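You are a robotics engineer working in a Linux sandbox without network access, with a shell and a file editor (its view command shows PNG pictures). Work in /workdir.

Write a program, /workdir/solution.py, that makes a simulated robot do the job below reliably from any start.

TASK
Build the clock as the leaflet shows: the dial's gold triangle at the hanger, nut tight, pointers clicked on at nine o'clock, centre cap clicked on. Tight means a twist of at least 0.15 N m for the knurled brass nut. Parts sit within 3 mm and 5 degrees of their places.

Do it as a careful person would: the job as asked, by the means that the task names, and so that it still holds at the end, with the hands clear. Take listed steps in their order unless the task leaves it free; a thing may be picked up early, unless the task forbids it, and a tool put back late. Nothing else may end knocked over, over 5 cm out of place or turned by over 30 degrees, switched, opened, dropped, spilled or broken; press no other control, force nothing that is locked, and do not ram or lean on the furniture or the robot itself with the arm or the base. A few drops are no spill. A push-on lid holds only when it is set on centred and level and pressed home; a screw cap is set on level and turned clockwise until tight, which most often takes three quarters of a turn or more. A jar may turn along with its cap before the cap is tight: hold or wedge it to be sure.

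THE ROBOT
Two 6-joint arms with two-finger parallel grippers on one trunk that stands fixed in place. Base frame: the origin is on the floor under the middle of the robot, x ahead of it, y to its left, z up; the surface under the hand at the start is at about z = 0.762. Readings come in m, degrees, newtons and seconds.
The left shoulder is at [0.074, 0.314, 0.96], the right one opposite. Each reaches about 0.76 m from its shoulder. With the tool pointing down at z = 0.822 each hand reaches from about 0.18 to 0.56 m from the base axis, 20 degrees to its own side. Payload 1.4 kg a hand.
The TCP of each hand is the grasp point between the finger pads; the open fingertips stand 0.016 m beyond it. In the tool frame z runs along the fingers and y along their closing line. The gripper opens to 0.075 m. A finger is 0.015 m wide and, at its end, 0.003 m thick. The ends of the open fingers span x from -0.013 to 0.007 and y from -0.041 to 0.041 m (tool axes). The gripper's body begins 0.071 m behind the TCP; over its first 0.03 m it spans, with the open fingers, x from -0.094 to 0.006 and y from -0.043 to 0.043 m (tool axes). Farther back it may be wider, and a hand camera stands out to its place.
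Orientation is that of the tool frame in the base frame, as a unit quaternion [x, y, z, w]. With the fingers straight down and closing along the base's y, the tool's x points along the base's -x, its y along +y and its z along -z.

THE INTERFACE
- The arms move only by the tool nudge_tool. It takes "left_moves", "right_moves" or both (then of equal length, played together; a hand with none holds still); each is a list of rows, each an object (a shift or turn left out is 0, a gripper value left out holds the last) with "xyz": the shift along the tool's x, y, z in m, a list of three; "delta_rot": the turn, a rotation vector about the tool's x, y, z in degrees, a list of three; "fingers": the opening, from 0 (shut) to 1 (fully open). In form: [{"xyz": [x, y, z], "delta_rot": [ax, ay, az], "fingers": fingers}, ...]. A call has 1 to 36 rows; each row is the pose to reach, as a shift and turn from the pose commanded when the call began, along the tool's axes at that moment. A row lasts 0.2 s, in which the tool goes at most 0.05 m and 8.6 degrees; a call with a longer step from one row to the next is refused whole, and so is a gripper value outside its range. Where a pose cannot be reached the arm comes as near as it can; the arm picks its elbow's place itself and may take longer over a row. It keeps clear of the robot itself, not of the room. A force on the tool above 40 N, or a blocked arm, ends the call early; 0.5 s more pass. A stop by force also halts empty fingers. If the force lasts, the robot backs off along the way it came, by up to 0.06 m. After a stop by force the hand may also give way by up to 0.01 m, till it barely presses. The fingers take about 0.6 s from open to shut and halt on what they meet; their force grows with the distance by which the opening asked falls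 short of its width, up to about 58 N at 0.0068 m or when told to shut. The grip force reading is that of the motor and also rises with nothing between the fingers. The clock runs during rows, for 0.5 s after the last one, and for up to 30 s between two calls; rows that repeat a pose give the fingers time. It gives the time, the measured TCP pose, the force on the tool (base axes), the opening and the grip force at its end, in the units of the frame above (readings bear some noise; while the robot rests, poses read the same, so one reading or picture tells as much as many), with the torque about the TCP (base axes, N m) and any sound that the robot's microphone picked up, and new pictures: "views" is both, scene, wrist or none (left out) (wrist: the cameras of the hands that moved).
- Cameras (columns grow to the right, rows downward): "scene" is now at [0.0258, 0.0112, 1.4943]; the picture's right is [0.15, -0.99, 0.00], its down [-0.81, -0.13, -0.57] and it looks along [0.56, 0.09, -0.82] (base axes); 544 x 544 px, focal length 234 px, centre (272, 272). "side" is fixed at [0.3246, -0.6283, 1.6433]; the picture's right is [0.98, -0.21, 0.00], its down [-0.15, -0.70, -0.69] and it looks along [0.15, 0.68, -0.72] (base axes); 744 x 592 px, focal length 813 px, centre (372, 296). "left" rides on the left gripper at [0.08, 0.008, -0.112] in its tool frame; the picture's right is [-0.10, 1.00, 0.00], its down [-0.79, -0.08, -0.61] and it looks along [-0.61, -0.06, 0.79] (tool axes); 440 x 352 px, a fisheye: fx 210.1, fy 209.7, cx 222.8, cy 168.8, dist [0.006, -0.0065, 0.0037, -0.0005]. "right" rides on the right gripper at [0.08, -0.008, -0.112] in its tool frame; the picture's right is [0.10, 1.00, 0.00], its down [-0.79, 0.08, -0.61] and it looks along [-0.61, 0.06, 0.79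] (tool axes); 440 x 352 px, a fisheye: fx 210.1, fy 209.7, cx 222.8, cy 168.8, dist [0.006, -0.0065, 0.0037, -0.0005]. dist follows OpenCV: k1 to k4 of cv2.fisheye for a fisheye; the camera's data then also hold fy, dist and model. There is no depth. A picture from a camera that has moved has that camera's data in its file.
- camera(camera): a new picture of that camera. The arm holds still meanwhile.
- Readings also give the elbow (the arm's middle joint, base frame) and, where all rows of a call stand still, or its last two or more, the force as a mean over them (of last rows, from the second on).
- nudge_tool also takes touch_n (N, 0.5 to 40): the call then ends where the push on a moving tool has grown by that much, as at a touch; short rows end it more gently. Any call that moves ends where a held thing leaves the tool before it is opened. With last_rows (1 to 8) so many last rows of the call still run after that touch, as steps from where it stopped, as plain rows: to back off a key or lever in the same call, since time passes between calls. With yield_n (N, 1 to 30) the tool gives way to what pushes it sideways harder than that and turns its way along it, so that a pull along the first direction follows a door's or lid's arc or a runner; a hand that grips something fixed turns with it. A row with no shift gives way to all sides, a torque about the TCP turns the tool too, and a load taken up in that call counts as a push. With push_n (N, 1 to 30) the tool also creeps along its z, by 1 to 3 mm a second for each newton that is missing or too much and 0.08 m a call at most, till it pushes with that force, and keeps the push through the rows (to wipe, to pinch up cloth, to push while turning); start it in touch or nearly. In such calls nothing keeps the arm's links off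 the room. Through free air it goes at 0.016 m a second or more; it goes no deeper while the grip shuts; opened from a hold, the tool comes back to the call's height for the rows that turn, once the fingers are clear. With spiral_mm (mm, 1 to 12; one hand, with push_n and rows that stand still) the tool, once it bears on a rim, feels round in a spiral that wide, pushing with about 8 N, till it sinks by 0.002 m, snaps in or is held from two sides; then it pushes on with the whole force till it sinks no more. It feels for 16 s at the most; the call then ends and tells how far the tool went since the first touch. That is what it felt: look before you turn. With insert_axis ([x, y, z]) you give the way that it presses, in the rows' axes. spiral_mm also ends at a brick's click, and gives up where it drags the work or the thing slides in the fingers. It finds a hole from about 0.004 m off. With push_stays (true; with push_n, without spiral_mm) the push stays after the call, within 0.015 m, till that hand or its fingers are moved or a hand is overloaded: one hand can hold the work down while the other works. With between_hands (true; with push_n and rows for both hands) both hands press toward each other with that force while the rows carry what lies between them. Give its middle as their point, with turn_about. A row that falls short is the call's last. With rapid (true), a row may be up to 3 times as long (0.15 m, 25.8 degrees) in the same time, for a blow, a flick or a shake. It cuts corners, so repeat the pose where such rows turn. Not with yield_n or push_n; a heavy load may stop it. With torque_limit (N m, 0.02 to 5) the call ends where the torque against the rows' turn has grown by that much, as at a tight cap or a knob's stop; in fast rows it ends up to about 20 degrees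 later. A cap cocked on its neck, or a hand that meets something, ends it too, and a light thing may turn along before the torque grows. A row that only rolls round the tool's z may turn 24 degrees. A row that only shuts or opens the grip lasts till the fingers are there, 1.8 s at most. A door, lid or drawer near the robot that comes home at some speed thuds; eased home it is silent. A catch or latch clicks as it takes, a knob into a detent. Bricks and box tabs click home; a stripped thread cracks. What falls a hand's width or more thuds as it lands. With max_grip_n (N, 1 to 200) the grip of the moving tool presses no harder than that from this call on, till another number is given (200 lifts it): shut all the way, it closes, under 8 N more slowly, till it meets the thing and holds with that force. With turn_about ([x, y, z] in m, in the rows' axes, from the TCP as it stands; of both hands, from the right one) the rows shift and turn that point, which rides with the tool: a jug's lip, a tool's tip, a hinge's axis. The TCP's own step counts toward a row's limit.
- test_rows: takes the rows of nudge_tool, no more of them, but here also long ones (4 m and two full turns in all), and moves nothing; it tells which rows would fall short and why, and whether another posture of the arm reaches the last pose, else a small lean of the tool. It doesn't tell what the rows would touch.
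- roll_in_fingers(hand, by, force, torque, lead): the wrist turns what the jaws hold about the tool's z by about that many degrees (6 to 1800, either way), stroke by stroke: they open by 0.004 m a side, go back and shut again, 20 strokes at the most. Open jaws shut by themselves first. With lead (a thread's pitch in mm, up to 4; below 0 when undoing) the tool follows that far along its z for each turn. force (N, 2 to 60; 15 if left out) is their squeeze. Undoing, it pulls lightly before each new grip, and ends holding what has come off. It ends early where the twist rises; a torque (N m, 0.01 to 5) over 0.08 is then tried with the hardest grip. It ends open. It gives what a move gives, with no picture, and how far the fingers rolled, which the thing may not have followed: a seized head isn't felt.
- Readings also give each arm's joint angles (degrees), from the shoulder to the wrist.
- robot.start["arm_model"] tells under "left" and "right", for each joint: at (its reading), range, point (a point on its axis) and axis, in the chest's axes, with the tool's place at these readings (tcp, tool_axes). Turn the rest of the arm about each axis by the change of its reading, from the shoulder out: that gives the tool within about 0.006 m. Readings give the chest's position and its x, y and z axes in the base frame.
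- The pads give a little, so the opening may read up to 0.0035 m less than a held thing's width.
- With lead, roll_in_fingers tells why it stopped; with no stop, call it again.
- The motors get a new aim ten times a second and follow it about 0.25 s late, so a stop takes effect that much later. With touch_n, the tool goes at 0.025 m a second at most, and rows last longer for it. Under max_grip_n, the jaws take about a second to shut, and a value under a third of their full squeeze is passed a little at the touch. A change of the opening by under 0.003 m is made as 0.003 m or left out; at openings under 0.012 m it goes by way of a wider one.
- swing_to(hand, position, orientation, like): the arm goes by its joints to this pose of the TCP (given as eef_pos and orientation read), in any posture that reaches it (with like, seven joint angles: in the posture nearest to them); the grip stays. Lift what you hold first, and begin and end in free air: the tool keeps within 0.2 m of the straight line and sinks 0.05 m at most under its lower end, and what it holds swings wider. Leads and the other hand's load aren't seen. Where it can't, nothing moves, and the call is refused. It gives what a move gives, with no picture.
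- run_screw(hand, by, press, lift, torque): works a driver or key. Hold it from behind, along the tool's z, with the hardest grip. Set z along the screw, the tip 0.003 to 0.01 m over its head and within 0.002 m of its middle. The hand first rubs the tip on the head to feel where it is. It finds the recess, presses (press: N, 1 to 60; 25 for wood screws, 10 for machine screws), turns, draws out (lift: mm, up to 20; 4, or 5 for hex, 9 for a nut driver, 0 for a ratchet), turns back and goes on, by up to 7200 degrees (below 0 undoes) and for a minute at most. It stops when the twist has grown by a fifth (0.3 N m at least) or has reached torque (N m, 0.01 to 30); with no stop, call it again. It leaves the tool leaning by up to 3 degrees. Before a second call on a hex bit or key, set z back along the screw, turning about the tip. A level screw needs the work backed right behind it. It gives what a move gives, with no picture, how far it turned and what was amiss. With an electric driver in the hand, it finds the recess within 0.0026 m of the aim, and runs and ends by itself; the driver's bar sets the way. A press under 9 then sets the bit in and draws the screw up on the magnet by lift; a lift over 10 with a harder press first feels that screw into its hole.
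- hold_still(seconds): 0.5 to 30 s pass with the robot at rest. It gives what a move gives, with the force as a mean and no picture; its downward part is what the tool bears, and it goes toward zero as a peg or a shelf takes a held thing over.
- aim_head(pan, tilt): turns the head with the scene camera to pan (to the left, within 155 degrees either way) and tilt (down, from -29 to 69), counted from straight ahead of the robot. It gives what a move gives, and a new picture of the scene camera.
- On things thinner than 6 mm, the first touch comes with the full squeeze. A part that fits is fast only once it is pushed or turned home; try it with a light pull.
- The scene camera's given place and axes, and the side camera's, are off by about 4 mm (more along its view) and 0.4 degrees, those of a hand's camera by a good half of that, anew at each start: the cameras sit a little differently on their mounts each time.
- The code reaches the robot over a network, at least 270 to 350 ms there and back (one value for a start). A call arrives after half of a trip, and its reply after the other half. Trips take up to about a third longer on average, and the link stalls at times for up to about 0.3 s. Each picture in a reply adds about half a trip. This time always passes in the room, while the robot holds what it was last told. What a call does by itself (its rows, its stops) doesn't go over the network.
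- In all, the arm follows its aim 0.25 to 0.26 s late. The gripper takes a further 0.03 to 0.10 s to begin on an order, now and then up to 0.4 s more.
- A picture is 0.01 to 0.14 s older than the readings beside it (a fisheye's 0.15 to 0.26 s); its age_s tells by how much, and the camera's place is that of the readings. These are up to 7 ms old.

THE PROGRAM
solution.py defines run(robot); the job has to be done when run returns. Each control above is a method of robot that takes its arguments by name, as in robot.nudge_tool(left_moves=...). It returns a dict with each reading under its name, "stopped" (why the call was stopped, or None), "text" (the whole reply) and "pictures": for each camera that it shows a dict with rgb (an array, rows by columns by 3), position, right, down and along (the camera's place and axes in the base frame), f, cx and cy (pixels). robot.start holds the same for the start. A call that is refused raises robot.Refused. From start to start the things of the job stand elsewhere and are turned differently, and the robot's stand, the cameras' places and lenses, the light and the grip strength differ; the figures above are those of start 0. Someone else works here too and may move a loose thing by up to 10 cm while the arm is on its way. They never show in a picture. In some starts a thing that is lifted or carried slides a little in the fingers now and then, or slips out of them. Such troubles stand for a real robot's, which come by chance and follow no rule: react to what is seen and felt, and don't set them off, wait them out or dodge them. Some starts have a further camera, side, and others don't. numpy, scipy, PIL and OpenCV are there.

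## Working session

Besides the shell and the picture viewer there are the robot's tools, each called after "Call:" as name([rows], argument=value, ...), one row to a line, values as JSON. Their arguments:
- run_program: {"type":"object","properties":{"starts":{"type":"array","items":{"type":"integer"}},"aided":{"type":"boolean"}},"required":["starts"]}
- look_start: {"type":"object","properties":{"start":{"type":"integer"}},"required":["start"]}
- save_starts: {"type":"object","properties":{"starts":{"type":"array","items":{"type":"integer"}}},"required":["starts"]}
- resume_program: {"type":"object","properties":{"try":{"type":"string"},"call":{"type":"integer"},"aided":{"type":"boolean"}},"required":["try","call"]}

Start 0 reads:
clock: 0.0
left_eef_pos: [0.2164, 0.505, 1.0188]
left_orientation: [-0.008, 1.0, 0.01, -0.003]
left_force: [-0.3, -0.2, 0.4]
left_ft_torque: [0.02, 0.04, 0.0]
left_gripper_width: 0.0749
left_grip_force: 0.1
left_joint angles: [-45.2, 3.2, 0.0, 92.5, 83.7, 91.1, -44.3]
left_elbow: [0.0851, 0.3249, 1.224]
right_eef_pos: [0.2934, -0.4113, 1.0159]
right_orientation: [0.007, 1.0, 0.003, -0.01]
right_force: [-0.4, 0.0, 0.4]
right_ft_torque: [-0.01, -0.03, -0.02]
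right_gripper_width: 0.0749
right_grip_force: 0.0
right_joint angles: [-21.9, 7.4, 0.0, 88.8, 85.0, 90.1, -21.1]
right_elbow: [0.1099, -0.3202, 1.2221]
chest position: [0.0001, -0.0, 0.9599]
chest axes: [[1.0, 0.0, 0.0], [0.0, 1.0, 0.0], [0.0, 0.0, 1.0]]
head pan, tilt: [8.9, 55.2]
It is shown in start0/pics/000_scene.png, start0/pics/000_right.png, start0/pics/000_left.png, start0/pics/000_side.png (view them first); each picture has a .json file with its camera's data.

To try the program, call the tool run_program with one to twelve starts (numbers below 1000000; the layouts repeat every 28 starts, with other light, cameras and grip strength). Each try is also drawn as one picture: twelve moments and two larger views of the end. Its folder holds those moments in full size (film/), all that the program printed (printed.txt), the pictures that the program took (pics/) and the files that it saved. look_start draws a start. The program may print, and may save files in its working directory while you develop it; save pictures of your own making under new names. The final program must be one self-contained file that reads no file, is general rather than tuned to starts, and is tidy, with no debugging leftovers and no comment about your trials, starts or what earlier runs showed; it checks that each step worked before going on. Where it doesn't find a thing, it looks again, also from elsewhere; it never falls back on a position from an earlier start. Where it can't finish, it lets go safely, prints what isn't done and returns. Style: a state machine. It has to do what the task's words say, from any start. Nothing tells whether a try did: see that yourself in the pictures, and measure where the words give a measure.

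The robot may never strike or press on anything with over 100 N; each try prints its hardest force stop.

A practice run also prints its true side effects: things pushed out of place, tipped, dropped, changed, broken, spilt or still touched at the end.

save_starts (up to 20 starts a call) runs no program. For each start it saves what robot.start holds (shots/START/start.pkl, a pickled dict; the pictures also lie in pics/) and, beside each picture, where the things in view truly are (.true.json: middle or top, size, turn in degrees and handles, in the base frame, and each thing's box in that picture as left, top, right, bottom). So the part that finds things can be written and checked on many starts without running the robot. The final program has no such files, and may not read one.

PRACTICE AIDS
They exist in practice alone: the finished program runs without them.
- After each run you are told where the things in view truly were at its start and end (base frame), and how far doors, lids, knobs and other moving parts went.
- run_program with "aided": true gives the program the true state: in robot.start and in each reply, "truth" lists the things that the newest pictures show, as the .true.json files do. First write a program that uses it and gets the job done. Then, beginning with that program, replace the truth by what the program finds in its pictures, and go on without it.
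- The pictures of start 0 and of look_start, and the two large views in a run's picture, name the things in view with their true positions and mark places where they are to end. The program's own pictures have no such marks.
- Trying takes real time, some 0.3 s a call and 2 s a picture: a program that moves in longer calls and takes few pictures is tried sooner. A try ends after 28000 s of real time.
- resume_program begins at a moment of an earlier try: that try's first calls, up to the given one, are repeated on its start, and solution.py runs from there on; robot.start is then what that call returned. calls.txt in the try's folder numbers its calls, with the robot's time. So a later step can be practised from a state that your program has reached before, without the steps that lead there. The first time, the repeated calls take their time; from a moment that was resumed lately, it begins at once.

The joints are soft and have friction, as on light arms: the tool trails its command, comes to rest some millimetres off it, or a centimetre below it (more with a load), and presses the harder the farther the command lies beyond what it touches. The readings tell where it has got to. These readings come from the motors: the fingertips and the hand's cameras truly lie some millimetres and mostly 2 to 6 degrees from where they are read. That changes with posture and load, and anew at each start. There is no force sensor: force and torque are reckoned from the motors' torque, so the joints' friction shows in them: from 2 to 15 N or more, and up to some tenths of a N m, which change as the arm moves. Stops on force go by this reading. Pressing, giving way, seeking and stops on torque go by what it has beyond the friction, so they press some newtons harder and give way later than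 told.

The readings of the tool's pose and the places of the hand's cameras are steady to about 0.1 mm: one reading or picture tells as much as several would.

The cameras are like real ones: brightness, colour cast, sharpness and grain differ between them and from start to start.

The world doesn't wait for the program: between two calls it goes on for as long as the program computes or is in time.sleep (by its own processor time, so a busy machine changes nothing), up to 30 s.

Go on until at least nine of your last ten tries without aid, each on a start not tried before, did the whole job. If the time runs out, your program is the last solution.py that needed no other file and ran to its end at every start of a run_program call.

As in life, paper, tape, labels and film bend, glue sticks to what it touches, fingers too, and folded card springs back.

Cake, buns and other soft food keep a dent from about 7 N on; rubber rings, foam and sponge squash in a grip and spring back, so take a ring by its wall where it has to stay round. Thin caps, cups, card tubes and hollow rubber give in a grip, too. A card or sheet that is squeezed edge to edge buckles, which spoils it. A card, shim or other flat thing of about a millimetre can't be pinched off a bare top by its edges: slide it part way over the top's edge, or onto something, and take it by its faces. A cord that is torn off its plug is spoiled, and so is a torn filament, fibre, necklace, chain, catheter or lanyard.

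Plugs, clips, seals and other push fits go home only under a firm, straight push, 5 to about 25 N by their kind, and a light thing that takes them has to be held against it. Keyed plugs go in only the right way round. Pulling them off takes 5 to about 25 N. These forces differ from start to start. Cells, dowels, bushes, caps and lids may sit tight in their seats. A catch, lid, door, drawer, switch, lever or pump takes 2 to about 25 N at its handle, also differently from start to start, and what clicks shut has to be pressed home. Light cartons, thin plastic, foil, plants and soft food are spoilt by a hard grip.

```bash
cd /workdir; ls -laR . | head -50; cat start0/pics/*.json; nproc; free -g; python3 -c "import cv2, scipy, numpy, sys; print(cv2.__version__, scipy.__version__, numpy.__version__, sys.version)"
```

```text
.:
total 16
drwxr-xr-x  4 agent agent 4096 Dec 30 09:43 .
drwxr-xr-x 22 root  root  4096 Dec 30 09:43 ..
drwxr-xr-x  2 agent agent 4096 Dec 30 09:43 pics
drwxr-xr-x  3 agent agent 4096 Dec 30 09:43 start0

./pics:
total 8
drwxr-xr-x 2 agent agent 4096 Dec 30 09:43 .
drwxr-xr-x 4 agent agent 4096 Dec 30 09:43 ..

./start0:
total 12
drwxr-xr-x 3 agent agent 4096 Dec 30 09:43 .
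drwxr-xr-x 4 agent agent 4096 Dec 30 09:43 ..
drwxr-xr-x 2 agent agent 4096 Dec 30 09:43 pics

./start0/pics:
total 1492
drwxr-xr-x 2 agent agent   4096 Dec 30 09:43 .
drwxr-xr-x 3 agent agent   4096 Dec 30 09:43 ..
-rw-r--r-- 1 agent agent    274 Jan  1  1970 000_left.json
-rw-r--r-- 1 agent agent 226284 Jan  1  1970 000_left.png
-rw-r--r-- 1 agent agent    275 Jan  1  1970 000_right.json
-rw-r--r-- 1 agent agent 225754 Jan  1  1970 000_right.png
-rw-r--r-- 1 agent agent    196 Jan  1  1970 000_scene.json
-rw-r--r-- 1 agent agent 482330 Jan  1  1970 000_scene.png
-rw-r--r-- 1 agent agent    199 Jan  1  1970 000_side.json
-rw-r--r-- 1 agent agent 559546 Jan  1  1970 000_side.png
{"position": [0.1373, 0.5089, 1.132], "right": [0.0804, 0.9965, 0.0191], "down": [0.7908, -0.0754, 0.6074], "along": [0.6068, -0.0337, -0.7942], "f": 210.1, "cx": 222.8, "cy": 168.8, "fy": 209.7, "dist": [0.006, -0.0065, 0.0037, -0.0005], "model": "fisheye", "age_s": 0.195}{"position": [0.2154, -0.4193, 1.1291], "right": [-0.0847, 0.9964, 0.0057], "down": [0.7992, 0.0645, 0.5977], "along": [0.5952, 0.0552, -0.8017], "f": 210.1, "cx": 222.8, "cy": 168.8, "fy": 209.7, "dist": [0.006, -0.0065, 0.0037, -0.0005], "model": "fisheye", "age_s": 0.207}{"position": [0.0258, 0.0112, 1.4943], "right": [0.1543, -0.988, 0.0], "down": [-0.8115, -0.1267, -0.5705], "along": [0.5636, 0.088, -0.8213], "f": 233.8, "cx": 272.0, "cy": 272.0, "age_s": 0.125}{"position": [0.3246, -0.6283, 1.6433], "right": [0.9767, -0.2146, 0.0], "down": [-0.1548, -0.7049, -0.6922], "along": [0.1485, 0.6761, -0.7217], "f": 813.3, "cx": 372.0, "cy": 296.0, "age_s": 0.127}2
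               total        used        free      shared  buff/cache   available
Mem:               3           0           3           0           0           3
Swap:              0           0           0
4.12.0 1.16.1 2.3.5 3.13.15 (main, Aug  5 2026, 12:25:43) [GCC 15.3.0]
```

View /workdir/start0/pics/000_scene.png

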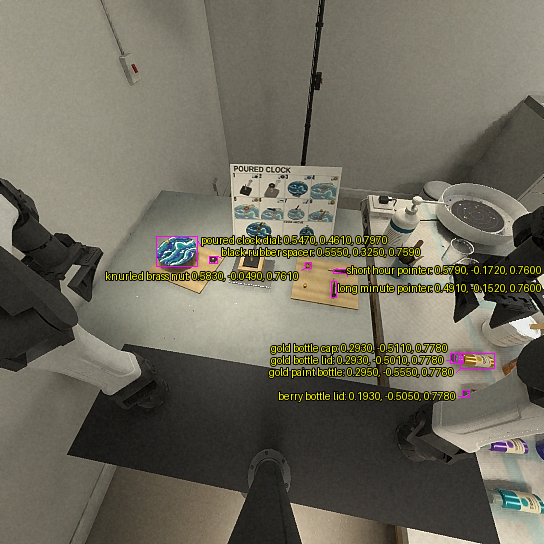

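View /workdir/start0/pics/000_side.png

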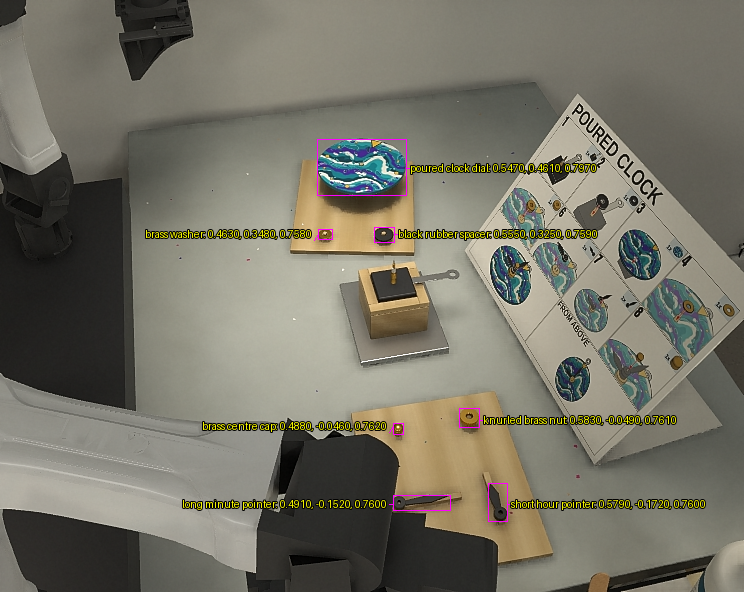

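View /workdir/start0/pics/000_left.png

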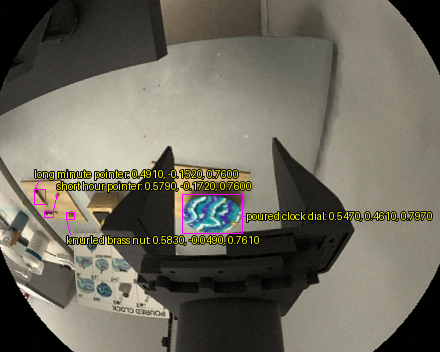

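View /workdir/start0/pics/000_right.png

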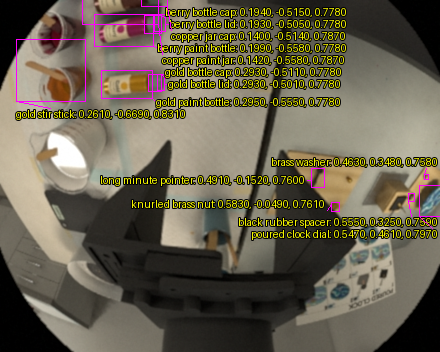

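Call:
save_starts(starts=[0,1,2,3,4,5,6,7,8,9,10,11,12,13,14,15,16,17,18,19])

```text
shots/0: start.pkl, pics/000_scene.true.json, pics/000_right.true.json, pics/000_left.true.json, pics/000_side.true.json
shots/1: start.pkl, pics/000_scene.true.json, pics/000_right.true.json, pics/000_left.true.json, pics/000_side.true.json
shots/2: start.pkl, pics/000_scene.true.json, pics/000_right.true.json, pics/000_left.true.json, pics/000_side.true.json
shots/3: start.pkl, pics/000_scene.true.json, pics/000_right.true.json, pics/000_left.true.json, pics/000_side.true.json
shots/4: start.pkl, pics/000_scene.true.json, pics/000_right.true.json, pics/000_left.true.json, pics/000_side.true.json
shots/5: start.pkl, pics/000_scene.true.json, pics/000_right.true.json, pics/000_left.true.json, pics/000_side.true.json
shots/6: start.pkl, pics/000_scene.true.json, pics/000_right.true.json, pics/000_left.true.json, pics/000_side.true.json
shots/7: start.pkl, pics/000_scene.true.json, pics/000_right.true.json, pics/000_left.true.json, pics/000_side.true.json
shots/8: start.pkl, pics/000_scene.true.json, pics/000_right.true.json, pics/000_left.true.json, pics/000_side.true.json
shots/9: start.pkl, pics/000_scene.true.json, pics/000_right.true.json, pics/000_left.true.json, pics/000_side.true.json
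shots/10: start.pkl, pics/000_scene.true.json, pics/000_right.true.json, pics/000_left.true.json, pics/000_side.true.json
shots/11: start.pkl, pics/000_scene.true.json, pics/000_right.true.json, pics/000_left.true.json, pics/000_side.true.json
shots/12: start.pkl, pics/000_scene.true.json, pics/000_right.true.json, pics/000_left.true.json, pics/000_side.true.json
shots/13: start.pkl, pics/000_scene.true.json, pics/000_right.true.json, pics/000_left.true.json, pics/000_side.true.json
shots/14: start.pkl, pics/000_scene.true.json, pics/000_right.true.json, pics/000_left.true.json, pics/000_side.true.json
shots/15: start.pkl, pics/000_scene.true.json, pics/000_right.true.json, pics/000_left.true.json, pics/000_side.true.json
shots/16: start.pkl, pics/000_scene.true.json, pics/000_right.true.json, pics/000_left.true.json, pics/000_side.true.json
shots/17: start.pkl, pics/000_scene.true.json, pics/000_right.true.json, pics/000_left.true.json, pics/000_side.true.json
shots/18: start.pkl, pics/000_scene.true.json, pics/000_right.true.json, pics/000_left.true.json, pics/000_side.true.json
shots/19: start.pkl, pics/000_scene.true.json, pics/000_right.true.json, pics/000_left.true.json, pics/000_side.true.json
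```

```bash
cd /workdir; ls shots shots/0 shots/0/pics
```

```text
shots:
0
1
10
11
12
13
14
15
16
17
18
19
2
3
4
5
6
7
8
9

shots/0:
pics
start.pkl

shots/0/pics:
000_left.json
000_left.png
000_left.true.json
000_right.json
000_right.png
000_right.true.json
000_scene.json
000_scene.png
000_scene.true.json
000_side.json
000_side.png
000_side.true.json
```

```bash
cd /workdir; cat shots/0/pics/000_side.true.json; echo; cat shots/0/pics/000_scene.true.json; echo; python3 -c "
import pickle
d=pickle.load(open('shots/0/start.pkl','rb'))
for k,v in d.items():
    if k=='pictures':
        for c,p in v.items(): print(c,{a:(b.shape if a=='rgb' else b) for a,b in p.items()})
    else: print(k,':',v)
"
```

```text
{"time_s": 0.0, "things": [{"name": "black rubber spacer", "centre": [0.555, 0.325, 0.759], "size": [0.032, 0.032, 0.004], "yaw": -104.0, "tilt": 0, "foot_top_z": [0.757, 0.761], "box": [374, 227, 394, 242]}, {"name": "poured clock dial", "centre": [0.547, 0.461, 0.797], "size": [0.15, 0.15, 0.006], "yaw": -34.0, "tilt": 0, "foot_top_z": [0.794, 0.8], "box": [317, 139, 406, 195]}, {"name": "brass washer", "centre": [0.463, 0.348, 0.758], "size": [0.021, 0.022, 0.002], "yaw": -104.0, "tilt": 0, "foot_top_z": [0.757, 0.759], "box": [318, 229, 332, 239]}, {"name": "knurled brass nut", "centre": [0.583, -0.049, 0.761], "size": [0.025, 0.025, 0.008], "yaw": -92.0, "tilt": 0, "foot_top_z": [0.757, 0.765], "box": [459, 408, 479, 427]}, {"name": "short hour pointer", "centre": [0.579, -0.172, 0.76], "size": [0.052, 0.016, 0.007], "yaw": -92.0, "tilt": 0, "foot_top_z": [0.757, 0.764], "box": [488, 483, 507, 521]}, {"name": "long minute pointer", "centre": [0.491, -0.152, 0.76], "size": [0.016, 0.071, 0.007], "yaw": -92.0, "tilt": 0, "foot_top_z": [0.757, 0.764], "box": [393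, 495, 450, 510]}, {"name": "brass centre cap", "centre": [0.488, -0.046, 0.762], "size": [0.013, 0.013, 0.01], "yaw": -92.0, "tilt": 0, "foot_top_z": [0.757, 0.767], "box": [393, 423, 403, 434]}, {"name": "gold bottle lid", "centre": [0.293, -0.501, 0.778], "handles": [[0.293, -0.5, 0.792]], "moves": "turns", "axis": [-1.0, -0.04, 0.0], "pivot": [0.293, -0.503, 0.764], "now": 0.0, "shut_open": [0.0, 150.0]}, {"name": "gold bottle cap", "centre": [0.293, -0.511, 0.778], "size": [0.026, 0.026, 0.015], "yaw": 2.0, "tilt": 90, "foot_top_z": [0.765, 0.791]}, {"name": "berry bottle lid", "centre": [0.193, -0.505, 0.778], "handles": [[0.192, -0.504, 0.792]], "moves": "turns", "axis": [-0.99, -0.11, 0.0], "pivot": [0.193, -0.508, 0.764], "now": 0.0, "shut_open": [0.0, 150.0]}, {"name": "berry bottle cap", "centre": [0.194, -0.515, 0.778], "size": [0.026, 0.026, 0.015], "yaw": 6.0, "tilt": 90, "foot_top_z": [0.765, 0.791]}, {"name": "gold paint bottle", "centre": [0.295, -0.555, 0.778], "size": [0.033, 0.033, 0.096], "yaw": 2.0, "tilt": 90, "foot_top_z": [0.761, 0.795]}, {"name": "copper jar cap", "centre": [0.14, -0.514, 0.787], "size": [0.042, 0.042, 0.015], "yaw": 2.0, "tilt": 90, "foot_top_z": [0.766, 0.808]}, {"name": "berry paint bottle", "centre": [0.199, -0.558, 0.778], "size": [0.033, 0.033, 0.096], "yaw": 6.0, "tilt": 90, "foot_top_z": [0.761, 0.795]}, {"name": "copper paint jar", "centre": [0.142, -0.558, 0.787], "size": [0.051, 0.05, 0.098], "yaw": 2.0, "tilt": 90, "foot_top_z": [0.762, 0.812]}, {"name": "gold stir stick", "centre": [0.261, -0.669, 0.831], "size": [0.018, 0.002, 0.15], "yaw": -83.0, "tilt": 30, "foot_top_z": [0.766, 0.896]}]}
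{"time_s": 0.0, "things": [{"name": "black rubber spacer", "centre": [0.555, 0.325, 0.759], "size": [0.032, 0.032, 0.004], "yaw": -104.0, "tilt": 0, "foot_top_z": [0.757, 0.761], "box": [209, 256, 217, 263]}, {"name": "poured clock dial", "centre": [0.547, 0.461, 0.797], "size": [0.15, 0.15, 0.006], "yaw": -34.0, "tilt": 0, "foot_top_z": [0.794, 0.8], "box": [156, 236, 197, 266]}, {"name": "brass washer", "centre": [0.463, 0.348, 0.758], "size": [0.021, 0.022, 0.002], "yaw": -104.0, "tilt": 0, "foot_top_z": [0.757, 0.759]}, {"name": "knurled brass nut", "centre": [0.583, -0.049, 0.761], "size": [0.025, 0.025, 0.008], "yaw": -92.0, "tilt": 0, "foot_top_z": [0.757, 0.765], "box": [305, 262, 311, 268]}, {"name": "short hour pointer", "centre": [0.579, -0.172, 0.76], "size": [0.052, 0.016, 0.007], "yaw": -92.0, "tilt": 0, "foot_top_z": [0.757, 0.764], "box": [333, 269, 347, 273]}, {"name": "long minute pointer", "centre": [0.491, -0.152, 0.76], "size": [0.016, 0.071, 0.007], "yaw": -92.0, "tilt": 0, "foot_top_z": [0.757, 0.764], "box": [331, 281, 336, 297]}, {"name": "brass centre cap", "centre": [0.488, -0.046, 0.762], "size": [0.013, 0.013, 0.01], "yaw": -92.0, "tilt": 0, "foot_top_z": [0.757, 0.767]}, {"name": "gold bottle lid", "centre": [0.293, -0.501, 0.778], "handles": [[0.293, -0.5, 0.792]], "moves": "turns", "axis": [-1.0, -0.04, 0.0], "pivot": [0.293, -0.503, 0.764], "now": 0.0, "shut_open": [0.0, 150.0], "box": [450, 353, 458, 363]}, {"name": "gold bottle cap", "centre": [0.293, -0.511, 0.778], "size": [0.026, 0.026, 0.015], "yaw": 2.0, "tilt": 90, "foot_top_z": [0.765, 0.791], "box": [454, 353, 463, 363]}, {"name": "berry bottle lid", "centre": [0.193, -0.505, 0.778], "handles": [[0.192, -0.504, 0.792]], "moves": "turns", "axis": [-0.99, -0.11, 0.0], "pivot": [0.193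, -0.508, 0.764], "now": 0.0, "shut_open": [0.0, 150.0], "box": [462, 390, 469, 397]}, {"name": "berry bottle cap", "centre": [0.194, -0.515, 0.778], "size": [0.026, 0.026, 0.015], "yaw": 6.0, "tilt": 90, "foot_top_z": [0.765, 0.791]}, {"name": "gold paint bottle", "centre": [0.295, -0.555, 0.778], "size": [0.033, 0.033, 0.096], "yaw": 2.0, "tilt": 90, "foot_top_z": [0.761, 0.795], "box": [460, 353, 494, 368]}, {"name": "copper jar cap", "centre": [0.14, -0.514, 0.787], "size": [0.042, 0.042, 0.015], "yaw": 2.0, "tilt": 90, "foot_top_z": [0.766, 0.808]}, {"name": "berry paint bottle", "centre": [0.199, -0.558, 0.778], "size": [0.033, 0.033, 0.096], "yaw": 6.0, "tilt": 90, "foot_top_z": [0.761, 0.795]}, {"name": "copper paint jar", "centre": [0.142, -0.558, 0.787], "size": [0.051, 0.05, 0.098], "yaw": 2.0, "tilt": 90, "foot_top_z": [0.762, 0.812]}, {"name": "gold stir stick", "centre": [0.261, -0.669, 0.831], "size": [0.018, 0.002, 0.15], "yaw": -83.0, "tilt": 30, "foot_top_z": [0.766, 0.896]}]}
stopped : None
text : clock: 0.0
left_eef_pos: [0.2164, 0.505, 1.0188]
left_orientation: [-0.008, 1.0, 0.01, -0.003]
left_force: [-0.3, -0.2, 0.4]
left_ft_torque: [0.02, 0.04, 0.0]
left_gripper_width: 0.0749
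left_grip_force: 0.1
left_joint angles: [-45.2, 3.2, 0.0, 92.5, 83.7, 91.1, -44.3]
left_elbow: [0.0851, 0.3249, 1.224]
right_eef_pos: [0.2934, -0.4113, 1.0159]
right_orientation: [0.007, 1.0, 0.003, -0.01]
right_force: [-0.4, 0.0, 0.4]
right_ft_torque: [-0.01, -0.03, -0.02]
right_gripper_width: 0.0749
right_grip_force: 0.0
right_joint angles: [-21.9, 7.4, 0.0, 88.8, 85.0, 90.1, -21.1]
right_elbow: [0.1099, -0.3202, 1.2221]
chest position: [0.0001, -0.0, 0.9599]
chest axes: [[1.0, 0.0, 0.0], [0.0, 1.0, 0.0], [0.0, 0.0, 1.0]]
head pan, tilt: [8.9, 55.2]
clock : 0.0
left_eef_pos : [0.2164, 0.505, 1.0188]
left_orientation : [-0.008, 1.0, 0.01, -0.003]
left_force : [-0.3, -0.2, 0.4]
left_ft_torque : [0.02, 0.04, 0.0]
left_gripper_width : 0.0749
left_grip_force : 0.1
left_joint angles : [-45.2, 3.2, 0.0, 92.5, 83.7, 91.1, -44.3]
left_elbow : [0.0851, 0.3249, 1.224]
right_eef_pos : [0.2934, -0.4113, 1.0159]
right_orientation : [0.007, 1.0, 0.003, -0.01]
right_force : [-0.4, 0.0, 0.4]
right_ft_torque : [-0.01, -0.03, -0.02]
right_gripper_width : 0.0749
right_grip_force : 0.0
right_joint angles : [-21.9, 7.4, 0.0, 88.8, 85.0, 90.1, -21.1]
right_elbow : [0.1099, -0.3202, 1.2221]
chest position : [0.0001, -0.0, 0.9599]
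chest axes : [[1.0, 0.0, 0.0], [0.0, 1.0, 0.0], [0.0, 0.0, 1.0]]
head pan, tilt : [8.9, 55.2]
scene {'position': array([0.0258, 0.0112, 1.4943]), 'right': array([ 0.1543, -0.988 ,  0.    ]), 'down': array([-0.8115, -0.1267, -0.5705]), 'along': array([ 0.5636,  0.088 , -0.8213]), 'f': 233.8, 'cx': 272.0, 'cy': 272.0, 'age_s': 0.125, 'rgb': (544, 544, 3)}
right {'position': array([ 0.2154, -0.4193,  1.1291]), 'right': array([-0.0847,  0.9964,  0.0057]), 'down': array([0.7992, 0.0645, 0.5977]), 'along': array([ 0.5952,  0.0552, -0.8017]), 'f': 210.1, 'cx': 222.8, 'cy': 168.8, 'fy': 209.7, 'dist': array([ 0.006 , -0.0065,  0.0037, -0.0005]), 'model': 'fisheye', 'age_s': 0.207, 'rgb': (352, 440, 3)}
left {'position': array([0.1373, 0.5089, 1.132 ]), 'right': array([0.0804, 0.9965, 0.0191]), 'down': array([ 0.7908, -0.0754,  0.6074]), 'along': array([ 0.6068, -0.0337, -0.7942]), 'f': 210.1, 'cx': 222.8, 'cy': 168.8, 'fy': 209.7, 'dist': array([ 0.006 , -0.0065,  0.0037, -0.0005]), 'model': 'fisheye', 'age_s': 0.195, 'rgb': (352, 440, 3)}
side {'position': array([ 0.3246, -0.6283,  1.6433]), 'right': array([ 0.9767, -0.2146,  0.    ]), 'down': array([-0.1548, -0.7049, -0.6922]), 'along': array([ 0.1485,  0.6761, -0.7217]), 'f': 813.3, 'cx': 372.0, 'cy': 296.0, 'age_s': 0.127, 'rgb': (592, 744, 3)}
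arm_model : {'left': {'at': [-45.15, 3.21, 0.0, 92.49, 83.67, 91.09, -44.25], 'range': [[-148.0, 173.0], [-88.0, 118.0], [0.0, 0.0], [2.0, 175.0], [-88.0, 88.0], [2.0, 178.0], [-118.0, 118.0]], 'point': [[0.06, 0.3, -0.0409], [0.0741, 0.3142, 0.0], [0.0741, 0.3142, 0.0], [0.0845, 0.3246, 0.2636], [0.2607, 0.5017, 0.299], [0.2891, 0.5303, 0.2254], [0.261, 0.5031, 0.1897]], 'axis': [[0.0, 0.0, -1.0], [-0.709, 0.7052, 0.0], [0.0, 0.0, 0.0], [-0.709, 0.7052, 0.0], [-0.709, 0.7052, 0.0], [0.7052, 0.7089, 0.011], [0.0057, -0.0212, 0.9998]], 'slides': [False, False, False, False, False, False, False], 'tcp': [0.2163, 0.5051, 0.0589], 'tool_axes': [[-0.9999, -0.0159, 0.0053], [-0.0158, 0.9997, 0.0213], [-0.0057, 0.0212, -0.9998]]}, 'right': {'at': [-21.89, 7.39, 0.0, 88.76, 85.04, 90.12, -21.09], 'range': [[-148.0, 173.0], [-88.0, 118.0], [0.0, 0.0], [2.0, 175.0], [-88.0, 88.0], [2.0, 178.0], [-118.0, 118.0]], 'point': [[0.06, -0.3, -0.0409], [0.0786, -0.3074, 0.0], [0.0786, -0.3074, 0.0], [0.1101, -0.3201, 0.2618], [0.3421, -0.4133, 0.2952], [0.3773, -0.4275, 0.2204], [0.3399, -0.4126, 0.1859]], 'axis': [[0.0, 0.0, 1.0], [0.3728, 0.9279, 0.0], [0.0, 0.0, 0.0], [0.3728, 0.9279, 0.0], [0.3728, 0.9279, 0.0], [-0.9277, 0.3728, 0.0208], [-0.0201, 0.0059, -0.9998]], 'slides': [False, False, False, False, False, False, False], 'tcp': [0.2933, -0.4112, 0.0559], 'tool_axes': [[-0.9997, 0.0139, 0.0202], [0.014, 0.9999, 0.0056], [-0.0201, 0.0059, -0.9998]]}}
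```

Call:
save_starts(starts=[20,21,22,23,24,25,26,27])

```text
shots/20: start.pkl, pics/000_scene.true.json, pics/000_right.true.json, pics/000_left.true.json, pics/000_side.true.json
shots/21: start.pkl, pics/000_scene.true.json, pics/000_right.true.json, pics/000_left.true.json, pics/000_side.true.json
shots/22: start.pkl, pics/000_scene.true.json, pics/000_right.true.json, pics/000_left.true.json, pics/000_side.true.json
shots/23: start.pkl, pics/000_scene.true.json, pics/000_right.true.json, pics/000_left.true.json, pics/000_side.true.json
shots/24: start.pkl, pics/000_scene.true.json, pics/000_right.true.json, pics/000_left.true.json, pics/000_side.true.json
shots/25: start.pkl, pics/000_scene.true.json, pics/000_right.true.json, pics/000_left.true.json, pics/000_side.true.json
shots/26: start.pkl, pics/000_scene.true.json, pics/000_right.true.json, pics/000_left.true.json, pics/000_side.true.json
shots/27: start.pkl, pics/000_scene.true.json, pics/000_right.true.json, pics/000_left.true.json, pics/000_side.true.json
```

```bash
cd /workdir; mkdir -p v; python3 -c "
from PIL import Image
im=Image.open('shots/0/pics/000_side.png')
im.crop((450,80,744,480)).resize((1176,1600),Image.LANCZOS).save('v/a.png')
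im.crop((270,120,570,580)).resize((900,1380),Image.LANCZOS).save('v/b.png')
ims=[Image.open(f'shots/{i}/pics/000_side.png').resize((496,395)) for i in range(12)]
W=Image.new('RGB',(496*4,395*3))
for i,m in enumerate(ims): W.paste(m,((i%4)*496,(i//4)*395))
W.save('v/c.png')
"
python3 -c "
import json,pickle
for i in range(28):
    T={}
    for c in ['side','scene','left','right']:
        try:
            for t in json.load(open(f'/workdir/shots/{i}/pics/000_{c}.true.json'))['things']: T[t['name']]=t
        except Exception as e: print(i,c,e)
    d=pickle.load(open(f'/workdir/shots/{i}/start.pkl','rb'))
    print(i,list(d['pictures']), d['left_eef_pos'],d['right_eef_pos'],d['head pan, tilt'],d['chest position'])
    print('   ',' | '.join(f\"{n.split()[-2][:3]+n.split()[-1][:3]} {T[n]['centre']} {T[n]['yaw']}\" for n in ['black rubber spacer','poured clock dial','brass washer','knurled brass nut','short hour pointer','long minute pointer','brass centre cap'] if n in T))
    if i==0: names=set()
    names|=set(T)
print(names)
"
```

```text
0 ['scene', 'right', 'left', 'side'] [0.2164, 0.505, 1.0188] [0.2934, -0.4113, 1.0159] [8.9, 55.2] [0.0001, -0.0, 0.9599]
    rubspa [0.555, 0.325, 0.759] -104.0 | clodia [0.547, 0.461, 0.797] -34.0 | brawas [0.463, 0.348, 0.758] -104.0 | branut [0.583, -0.049, 0.761] -92.0 | houpoi [0.579, -0.172, 0.76] -92.0 | minpoi [0.491, -0.152, 0.76] -92.0 | cencap [0.488, -0.046, 0.762] -92.0
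1 ['scene', 'right', 'left', 'side'] [0.2764, 0.4442, 1.0166] [0.2452, -0.4811, 1.0175] [-2.3, 56.3] [0.0001, 0.0, 0.9598]
    rubspa [0.561, 0.167, 0.759] -103.0 | clodia [0.552, 0.303, 0.797] -33.0 | brawas [0.469, 0.189, 0.758] -103.0 | branut [0.592, -0.217, 0.761] -85.0 | houpoi [0.602, -0.34, 0.76] -85.0 | minpoi [0.513, -0.329, 0.76] -85.0 | cencap [0.498, -0.225, 0.762] -85.0
2 ['scene', 'right', 'left', 'side'] [0.2655, 0.4565, 1.0162] [0.2639, -0.4675, 1.0161] [8.1, 53.0] [0.0002, -0.0001, 0.9599]
    rubspa [0.569, 0.214, 0.759] -96.0 | clodia [0.542, 0.347, 0.797] -26.0 | brawas [0.474, 0.223, 0.758] -96.0 | branut [0.6, -0.179, 0.761] -91.0 | houpoi [0.598, -0.302, 0.76] -91.0 | minpoi [0.51, -0.282, 0.76] -91.0 | cencap [0.505, -0.177, 0.762] -91.0
3 ['scene', 'right', 'left', 'side'] [0.2511, 0.4796, 1.0169] [0.2708, -0.4453, 1.0159] [12.9, 54.5] [0.0, -0.0002, 0.96]
    rubspa [0.559, 0.249, 0.759] -98.0 | clodia [0.537, 0.383, 0.797] -28.0 | brawas [0.465, 0.262, 0.758] -98.0 | branut [0.588, -0.121, 0.761] -87.0 | houpoi [0.595, -0.244, 0.76] -87.0 | minpoi [0.506, -0.231, 0.76] -87.0 | cencap [0.494, -0.127, 0.762] -87.0
4 ['scene', 'right', 'left', 'side'] [0.2527, 0.4783, 1.0167] [0.2703, -0.4483, 1.0161] [13.0, 52.5] [-0.0001, -0.0, 0.9601]
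    rubspa [0.601, 0.278, 0.759] -68.0 | clodia [0.516, 0.384, 0.797] 2.0 | brawas [0.513, 0.242, 0.758] -68.0 | branut [0.588, -0.144, 0.761] -99.0 | houpoi [0.568, -0.265, 0.76] -99.0 | minpoi [0.484, -0.233, 0.76] -99.0 | cencap [0.494, -0.128, 0.762] -99.0
5 ['scene', 'right', 'left', 'side'] [0.2497, 0.4764, 1.0176] [0.2693, -0.4457, 1.0158] [14.6, 57.7] [-0.0, -0.0001, 0.9599]
    rubspa [0.568, 0.238, 0.759] -98.0 | clodia [0.546, 0.372, 0.797] -28.0 | brawas [0.474, 0.251, 0.758] -98.0 | branut [0.574, -0.105, 0.761] -82.0 | houpoi [0.59, -0.227, 0.76] -82.0 | minpoi [0.5, -0.221, 0.76] -82.0 | cencap [0.48, -0.117, 0.762] -82.0
6 ['scene', 'right', 'left', 'side'] [0.2519, 0.4742, 1.0177] [0.271, -0.4505, 1.0163] [12.0, 48.7] [-0.0002, -0.0001, 0.9601]
    rubspa [0.572, 0.233, 0.759] -100.0 | clodia [0.554, 0.368, 0.797] -30.0 | brawas [0.478, 0.249, 0.758] -100.0 | branut [0.588, -0.136, 0.761] -98.0 | houpoi [0.571, -0.258, 0.76] -98.0 | minpoi [0.486, -0.227, 0.76] -98.0 | cencap [0.494, -0.122, 0.762] -98.0
7 ['scene', 'right', 'left', 'side'] [0.2507, 0.473, 1.0169] [0.2722, -0.447, 1.0166] [6.3, 65.1] [0.0002, 0.0001, 0.9602]
    rubspa [0.577, 0.246, 0.759] -85.0 | clodia [0.525, 0.371, 0.797] -15.0 | brawas [0.483, 0.237, 0.758] -85.0 | branut [0.6, -0.108, 0.761] -95.0 | houpoi [0.591, -0.231, 0.76] -95.0 | minpoi [0.504, -0.206, 0.76] -95.0 | cencap [0.506, -0.1, 0.762] -95.0
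8 ['scene', 'right', 'left', 'side'] [0.237, 0.4919, 1.0163] [0.3992, -0.3014, 0.8832] [10.9, 58.1] [0.0, -0.0001, 0.9601]
    rubspa [0.576, 0.269, 0.759] -94.0 | clodia [0.544, 0.401, 0.797] -24.0 | brawas [0.481, 0.275, 0.758] -94.0 | branut [0.573, -0.062, 0.761] -88.0 | houpoi [0.576, -0.185, 0.76] -88.0 | minpoi [0.487, -0.169, 0.76] -88.0 | cencap [0.478, -0.064, 0.762] -88.0
9 ['scene', 'right', 'left', 'side'] [0.2839, 0.4336, 1.0164] [0.2403, -0.4896, 1.0168] [4.6, 47.3] [-0.0001, -0.0001, 0.96]
    rubspa [0.597, 0.148, 0.759] -87.0 | clodia [0.55, 0.275, 0.797] -17.0 | brawas [0.502, 0.143, 0.758] -87.0 | branut [0.583, -0.258, 0.761] -92.0 | houpoi [0.58, -0.381, 0.76] -92.0 | minpoi [0.492, -0.36, 0.76] -92.0 | cencap [0.488, -0.255, 0.762] -92.0
10 ['scene', 'right', 'left', 'side'] [0.2499, 0.4765, 1.0177] [0.2716, -0.4465, 1.017] [6.8, 63.2] [0.0, 0.0, 0.96]
    rubspa [0.594, 0.265, 0.759] -89.0 | clodia [0.551, 0.394, 0.797] -19.0 | brawas [0.499, 0.262, 0.758] -89.0 | branut [0.58, -0.135, 0.761] -88.0 | houpoi [0.585, -0.258, 0.76] -88.0 | minpoi [0.496, -0.244, 0.76] -88.0 | cencap [0.485, -0.139, 0.762] -88.0
11 ['scene', 'right', 'left', 'side'] [0.3051, 0.1456, 1.0205] [0.2732, -0.4493, 1.0156] [4.6, 56.6] [0.0, 0.0, 0.96]
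    rubspa [0.564, 0.262, 0.759] -94.0 | clodia [0.534, 0.394, 0.797] -24.0 | brawas [0.469, 0.269, 0.758] -94.0 | branut [0.572, -0.134, 0.761] -87.0 | houpoi [0.578, -0.257, 0.76] -87.0 | minpoi [0.489, -0.243, 0.76] -87.0 | cencap [0.478, -0.138, 0.762] -87.0
12 ['scene', 'right', 'left', 'side'] [0.2495, 0.4754, 1.017] [0.272, -0.4411, 1.0176] [6.8, 64.0] [0.0001, 0.0001, 0.96]
    rubspa [0.584, 0.25, 0.759] -90.0 | clodia [0.543, 0.38, 0.797] -20.0 | brawas [0.489, 0.249, 0.758] -90.0 | branut [0.552, -0.1, 0.761] -71.0 | houpoi [0.592, -0.217, 0.76] -71.0 | minpoi [0.502, -0.228, 0.76] -71.0 | cencap [0.462, -0.131, 0.762] -71.0
13 ['scene', 'right', 'left', 'side'] [0.304, 0.1445, 1.0211] [0.2684, -0.4579, 1.0173] [8.0, 52.1] [-0.0002, 0.0001, 0.9599]
    rubspa [0.565, 0.218, 0.759] -96.0 | clodia [0.538, 0.351, 0.797] -26.0 | brawas [0.471, 0.228, 0.758] -96.0 | branut [0.604, -0.154, 0.761] -95.0 | houpoi [0.593, -0.277, 0.76] -95.0 | minpoi [0.506, -0.251, 0.76] -95.0 | cencap [0.509, -0.146, 0.762] -95.0
14 ['scene', 'right', 'left', 'side'] [0.2544, 0.4757, 1.0167] [0.2729, -0.4499, 1.0162] [10.5, 45.5] [0.0001, 0.0001, 0.9597]
    rubspa [0.554, 0.262, 0.759] -106.0 | clodia [0.551, 0.398, 0.797] -36.0 | brawas [0.463, 0.288, 0.758] -106.0 | branut [0.587, -0.158, 0.761] -87.0 | houpoi [0.593, -0.281, 0.76] -87.0 | minpoi [0.504, -0.268, 0.76] -87.0 | cencap [0.492, -0.163, 0.762] -87.0
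15 ['scene', 'right', 'left', 'side'] [0.2458, 0.4797, 1.0169] [0.2747, -0.4412, 1.0167] [5.5, 65.1] [0.0001, 0.0001, 0.96]
    rubspa [0.562, 0.26, 0.759] -100.0 | clodia [0.544, 0.395, 0.797] -30.0 | brawas [0.468, 0.276, 0.758] -100.0 | branut [0.588, -0.127, 0.761] -99.0 | houpoi [0.569, -0.249, 0.76] -99.0 | minpoi [0.484, -0.218, 0.76] -99.0 | cencap [0.494, -0.113, 0.762] -99.0
16 ['scene', 'right', 'left', 'side'] [0.236, 0.4903, 1.0162] [0.2834, -0.4282, 1.0165] [14.4, 57.4] [-0.0, -0.0, 0.9601]
    rubspa [0.571, 0.297, 0.759] -92.0 | clodia [0.535, 0.428, 0.797] -22.0 | brawas [0.476, 0.299, 0.758] -92.0 | branut [0.6, -0.1, 0.761] -100.0 | houpoi [0.579, -0.221, 0.76] -100.0 | minpoi [0.495, -0.188, 0.76] -100.0 | cencap [0.507, -0.083, 0.762] -100.0
17 ['scene', 'right', 'left', 'side'] [0.2515, 0.4796, 1.0201] [0.2699, -0.4444, 1.0163] [9.7, 55.9] [0.0001, 0.0001, 0.96]
    rubspa [0.586, 0.242, 0.759] -91.0 | clodia [0.549, 0.373, 0.797] -21.0 | brawas [0.491, 0.244, 0.758] -91.0 | branut [0.582, -0.117, 0.761] -95.0 | houpoi [0.571, -0.24, 0.76] -95.0 | minpoi [0.485, -0.214, 0.76] -95.0 | cencap [0.487, -0.109, 0.762] -95.0
18 ['scene', 'right', 'left', 'side'] [0.2564, 0.4742, 1.0172] [0.2664, -0.452, 1.0167] [10.2, 44.9] [0.0, -0.0, 0.9601]
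    rubspa [0.58, 0.231, 0.759] -95.0 | clodia [0.551, 0.364, 0.797] -25.0 | brawas [0.486, 0.238, 0.758] -95.0 | branut [0.598, -0.141, 0.761] -90.0 | houpoi [0.598, -0.264, 0.76] -90.0 | minpoi [0.509, -0.245, 0.76] -90.0 | cencap [0.503, -0.14, 0.762] -90.0
19 ['scene', 'right', 'left', 'side'] [0.2357, 0.4934, 1.0164] [0.2833, -0.4278, 1.0161] [13.5, 46.9] [0.0001, -0.0002, 0.9601]
    rubspa [0.575, 0.298, 0.759] -89.0 | clodia [0.534, 0.428, 0.797] -19.0 | brawas [0.48, 0.297, 0.758] -89.0 | branut [0.569, -0.079, 0.761] -78.0 | houpoi [0.595, -0.199, 0.76] -78.0 | minpoi [0.505, -0.2, 0.76] -78.0 | cencap [0.476, -0.099, 0.762] -78.0
20 ['scene', 'right', 'left', 'side'] [0.263, 0.4584, 1.0165] [0.2637, -0.4716, 1.0215] [2.3, 49.8] [0.0002, 0.0001, 0.9599]
    rubspa [0.586, 0.202, 0.759] -95.0 | clodia [0.558, 0.335, 0.797] -25.0 | brawas [0.491, 0.211, 0.758] -95.0 | branut [0.578, -0.173, 0.761] -92.0 | houpoi [0.574, -0.295, 0.76] -92.0 | minpoi [0.486, -0.274, 0.76] -92.0 | cencap [0.483, -0.169, 0.762] -92.0
21 ['scene', 'right', 'left', 'side'] [0.2473, 0.4755, 1.0161] [0.2725, -0.4463, 1.0168] [7.3, 48.6] [-0.0001, 0.0001, 0.9599]
    rubspa [0.551, 0.262, 0.759] -104.0 | clodia [0.544, 0.398, 0.797] -34.0 | brawas [0.459, 0.286, 0.758] -104.0 | branut [0.58, -0.154, 0.761] -98.0 | houpoi [0.563, -0.276, 0.76] -98.0 | minpoi [0.478, -0.245, 0.76] -98.0 | cencap [0.486, -0.141, 0.762] -98.0
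22 ['scene', 'right', 'left', 'side'] [0.2502, 0.4787, 1.0169] [0.2713, -0.442, 1.0137] [7.9, 63.6] [0.0001, 0.0, 0.9599]
    rubspa [0.586, 0.243, 0.759] -88.0 | clodia [0.542, 0.371, 0.797] -18.0 | brawas [0.491, 0.239, 0.758] -88.0 | branut [0.556, -0.102, 0.761] -77.0 | houpoi [0.583, -0.222, 0.76] -77.0 | minpoi [0.493, -0.224, 0.76] -77.0 | cencap [0.463, -0.123, 0.762] -77.0
23 ['scene', 'right', 'left', 'side'] [0.2516, 0.4763, 1.0171] [0.2694, -0.449, 1.0151] [5.2, 51.4] [-0.0002, -0.0001, 0.96]
    rubspa [0.584, 0.269, 0.759] -85.0 | clodia [0.533, 0.395, 0.797] -15.0 | brawas [0.49, 0.26, 0.758] -85.0 | branut [0.561, -0.14, 0.761] -78.0 | houpoi [0.586, -0.261, 0.76] -78.0 | minpoi [0.496, -0.261, 0.76] -78.0 | cencap [0.468, -0.159, 0.762] -78.0
24 ['scene', 'right', 'left', 'side'] [0.2671, 0.4611, 1.0192] [0.2659, -0.4709, 1.0208] [14.7, 58.8] [0.0001, -0.0, 0.96]
    rubspa [0.591, 0.215, 0.759] -86.0 | clodia [0.541, 0.342, 0.797] -16.0 | brawas [0.496, 0.208, 0.758] -86.0 | branut [0.566, -0.156, 0.761] -82.0 | houpoi [0.584, -0.278, 0.76] -82.0 | minpoi [0.494, -0.273, 0.76] -82.0 | cencap [0.472, -0.17, 0.762] -82.0
25 ['scene', 'right', 'left', 'side'] [0.2341, 0.492, 1.0213] [0.2851, -0.4296, 1.0168] [3.4, 51.4] [-0.0001, -0.0001, 0.9599]
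    rubspa [0.573, 0.302, 0.759] -94.0 | clodia [0.542, 0.435, 0.797] -24.0 | brawas [0.478, 0.309, 0.758] -94.0 | branut [0.566, -0.089, 0.761] -85.0 | houpoi [0.576, -0.211, 0.76] -85.0 | minpoi [0.486, -0.201, 0.76] -85.0 | cencap [0.471, -0.097, 0.762] -85.0
26 ['scene', 'right', 'left', 'side'] [0.2963, 0.1633, 1.0193] [0.2715, -0.447, 1.0157] [9.7, 48.6] [0.0002, 0.0001, 0.96]
    rubspa [0.553, 0.255, 0.759] -99.0 | clodia [0.535, 0.39, 0.797] -29.0 | brawas [0.46, 0.271, 0.758] -99.0 | branut [0.597, -0.132, 0.761] -90.0 | houpoi [0.596, -0.255, 0.76] -90.0 | minpoi [0.508, -0.237, 0.76] -90.0 | cencap [0.502, -0.132, 0.762] -90.0
27 ['scene', 'right', 'left', 'side'] [0.2558, 0.4769, 1.018] [0.271, -0.4546, 1.0171] [8.5, 49.8] [-0.0, 0.0, 0.9602]
    rubspa [0.568, 0.232, 0.759] -91.0 | clodia [0.531, 0.363, 0.797] -21.0 | brawas [0.473, 0.234, 0.758] -91.0 | branut [0.552, -0.12, 0.761] -73.0 | houpoi [0.588, -0.237, 0.76] -73.0 | minpoi [0.498, -0.246, 0.76] -73.0 | cencap [0.461, -0.148, 0.762] -73.0
{'berry bottle cap', 'copper jar cap', 'black rubber spacer', 'gold bottle lid', 'violet bottle lid', 'clean stir stick', 'brass washer', 'hands board', 'stick pot', 'copper paint jar', 'gold paint bottle', 'long minute pointer', 'gold bottle cap', 'poured clock dial', 'violet bottle cap', 'brass centre cap', 'clock movement', 'berry paint bottle', 'knurled brass nut', 'berry bottle lid', 'short hour pointer', 'gold stir stick'}
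```

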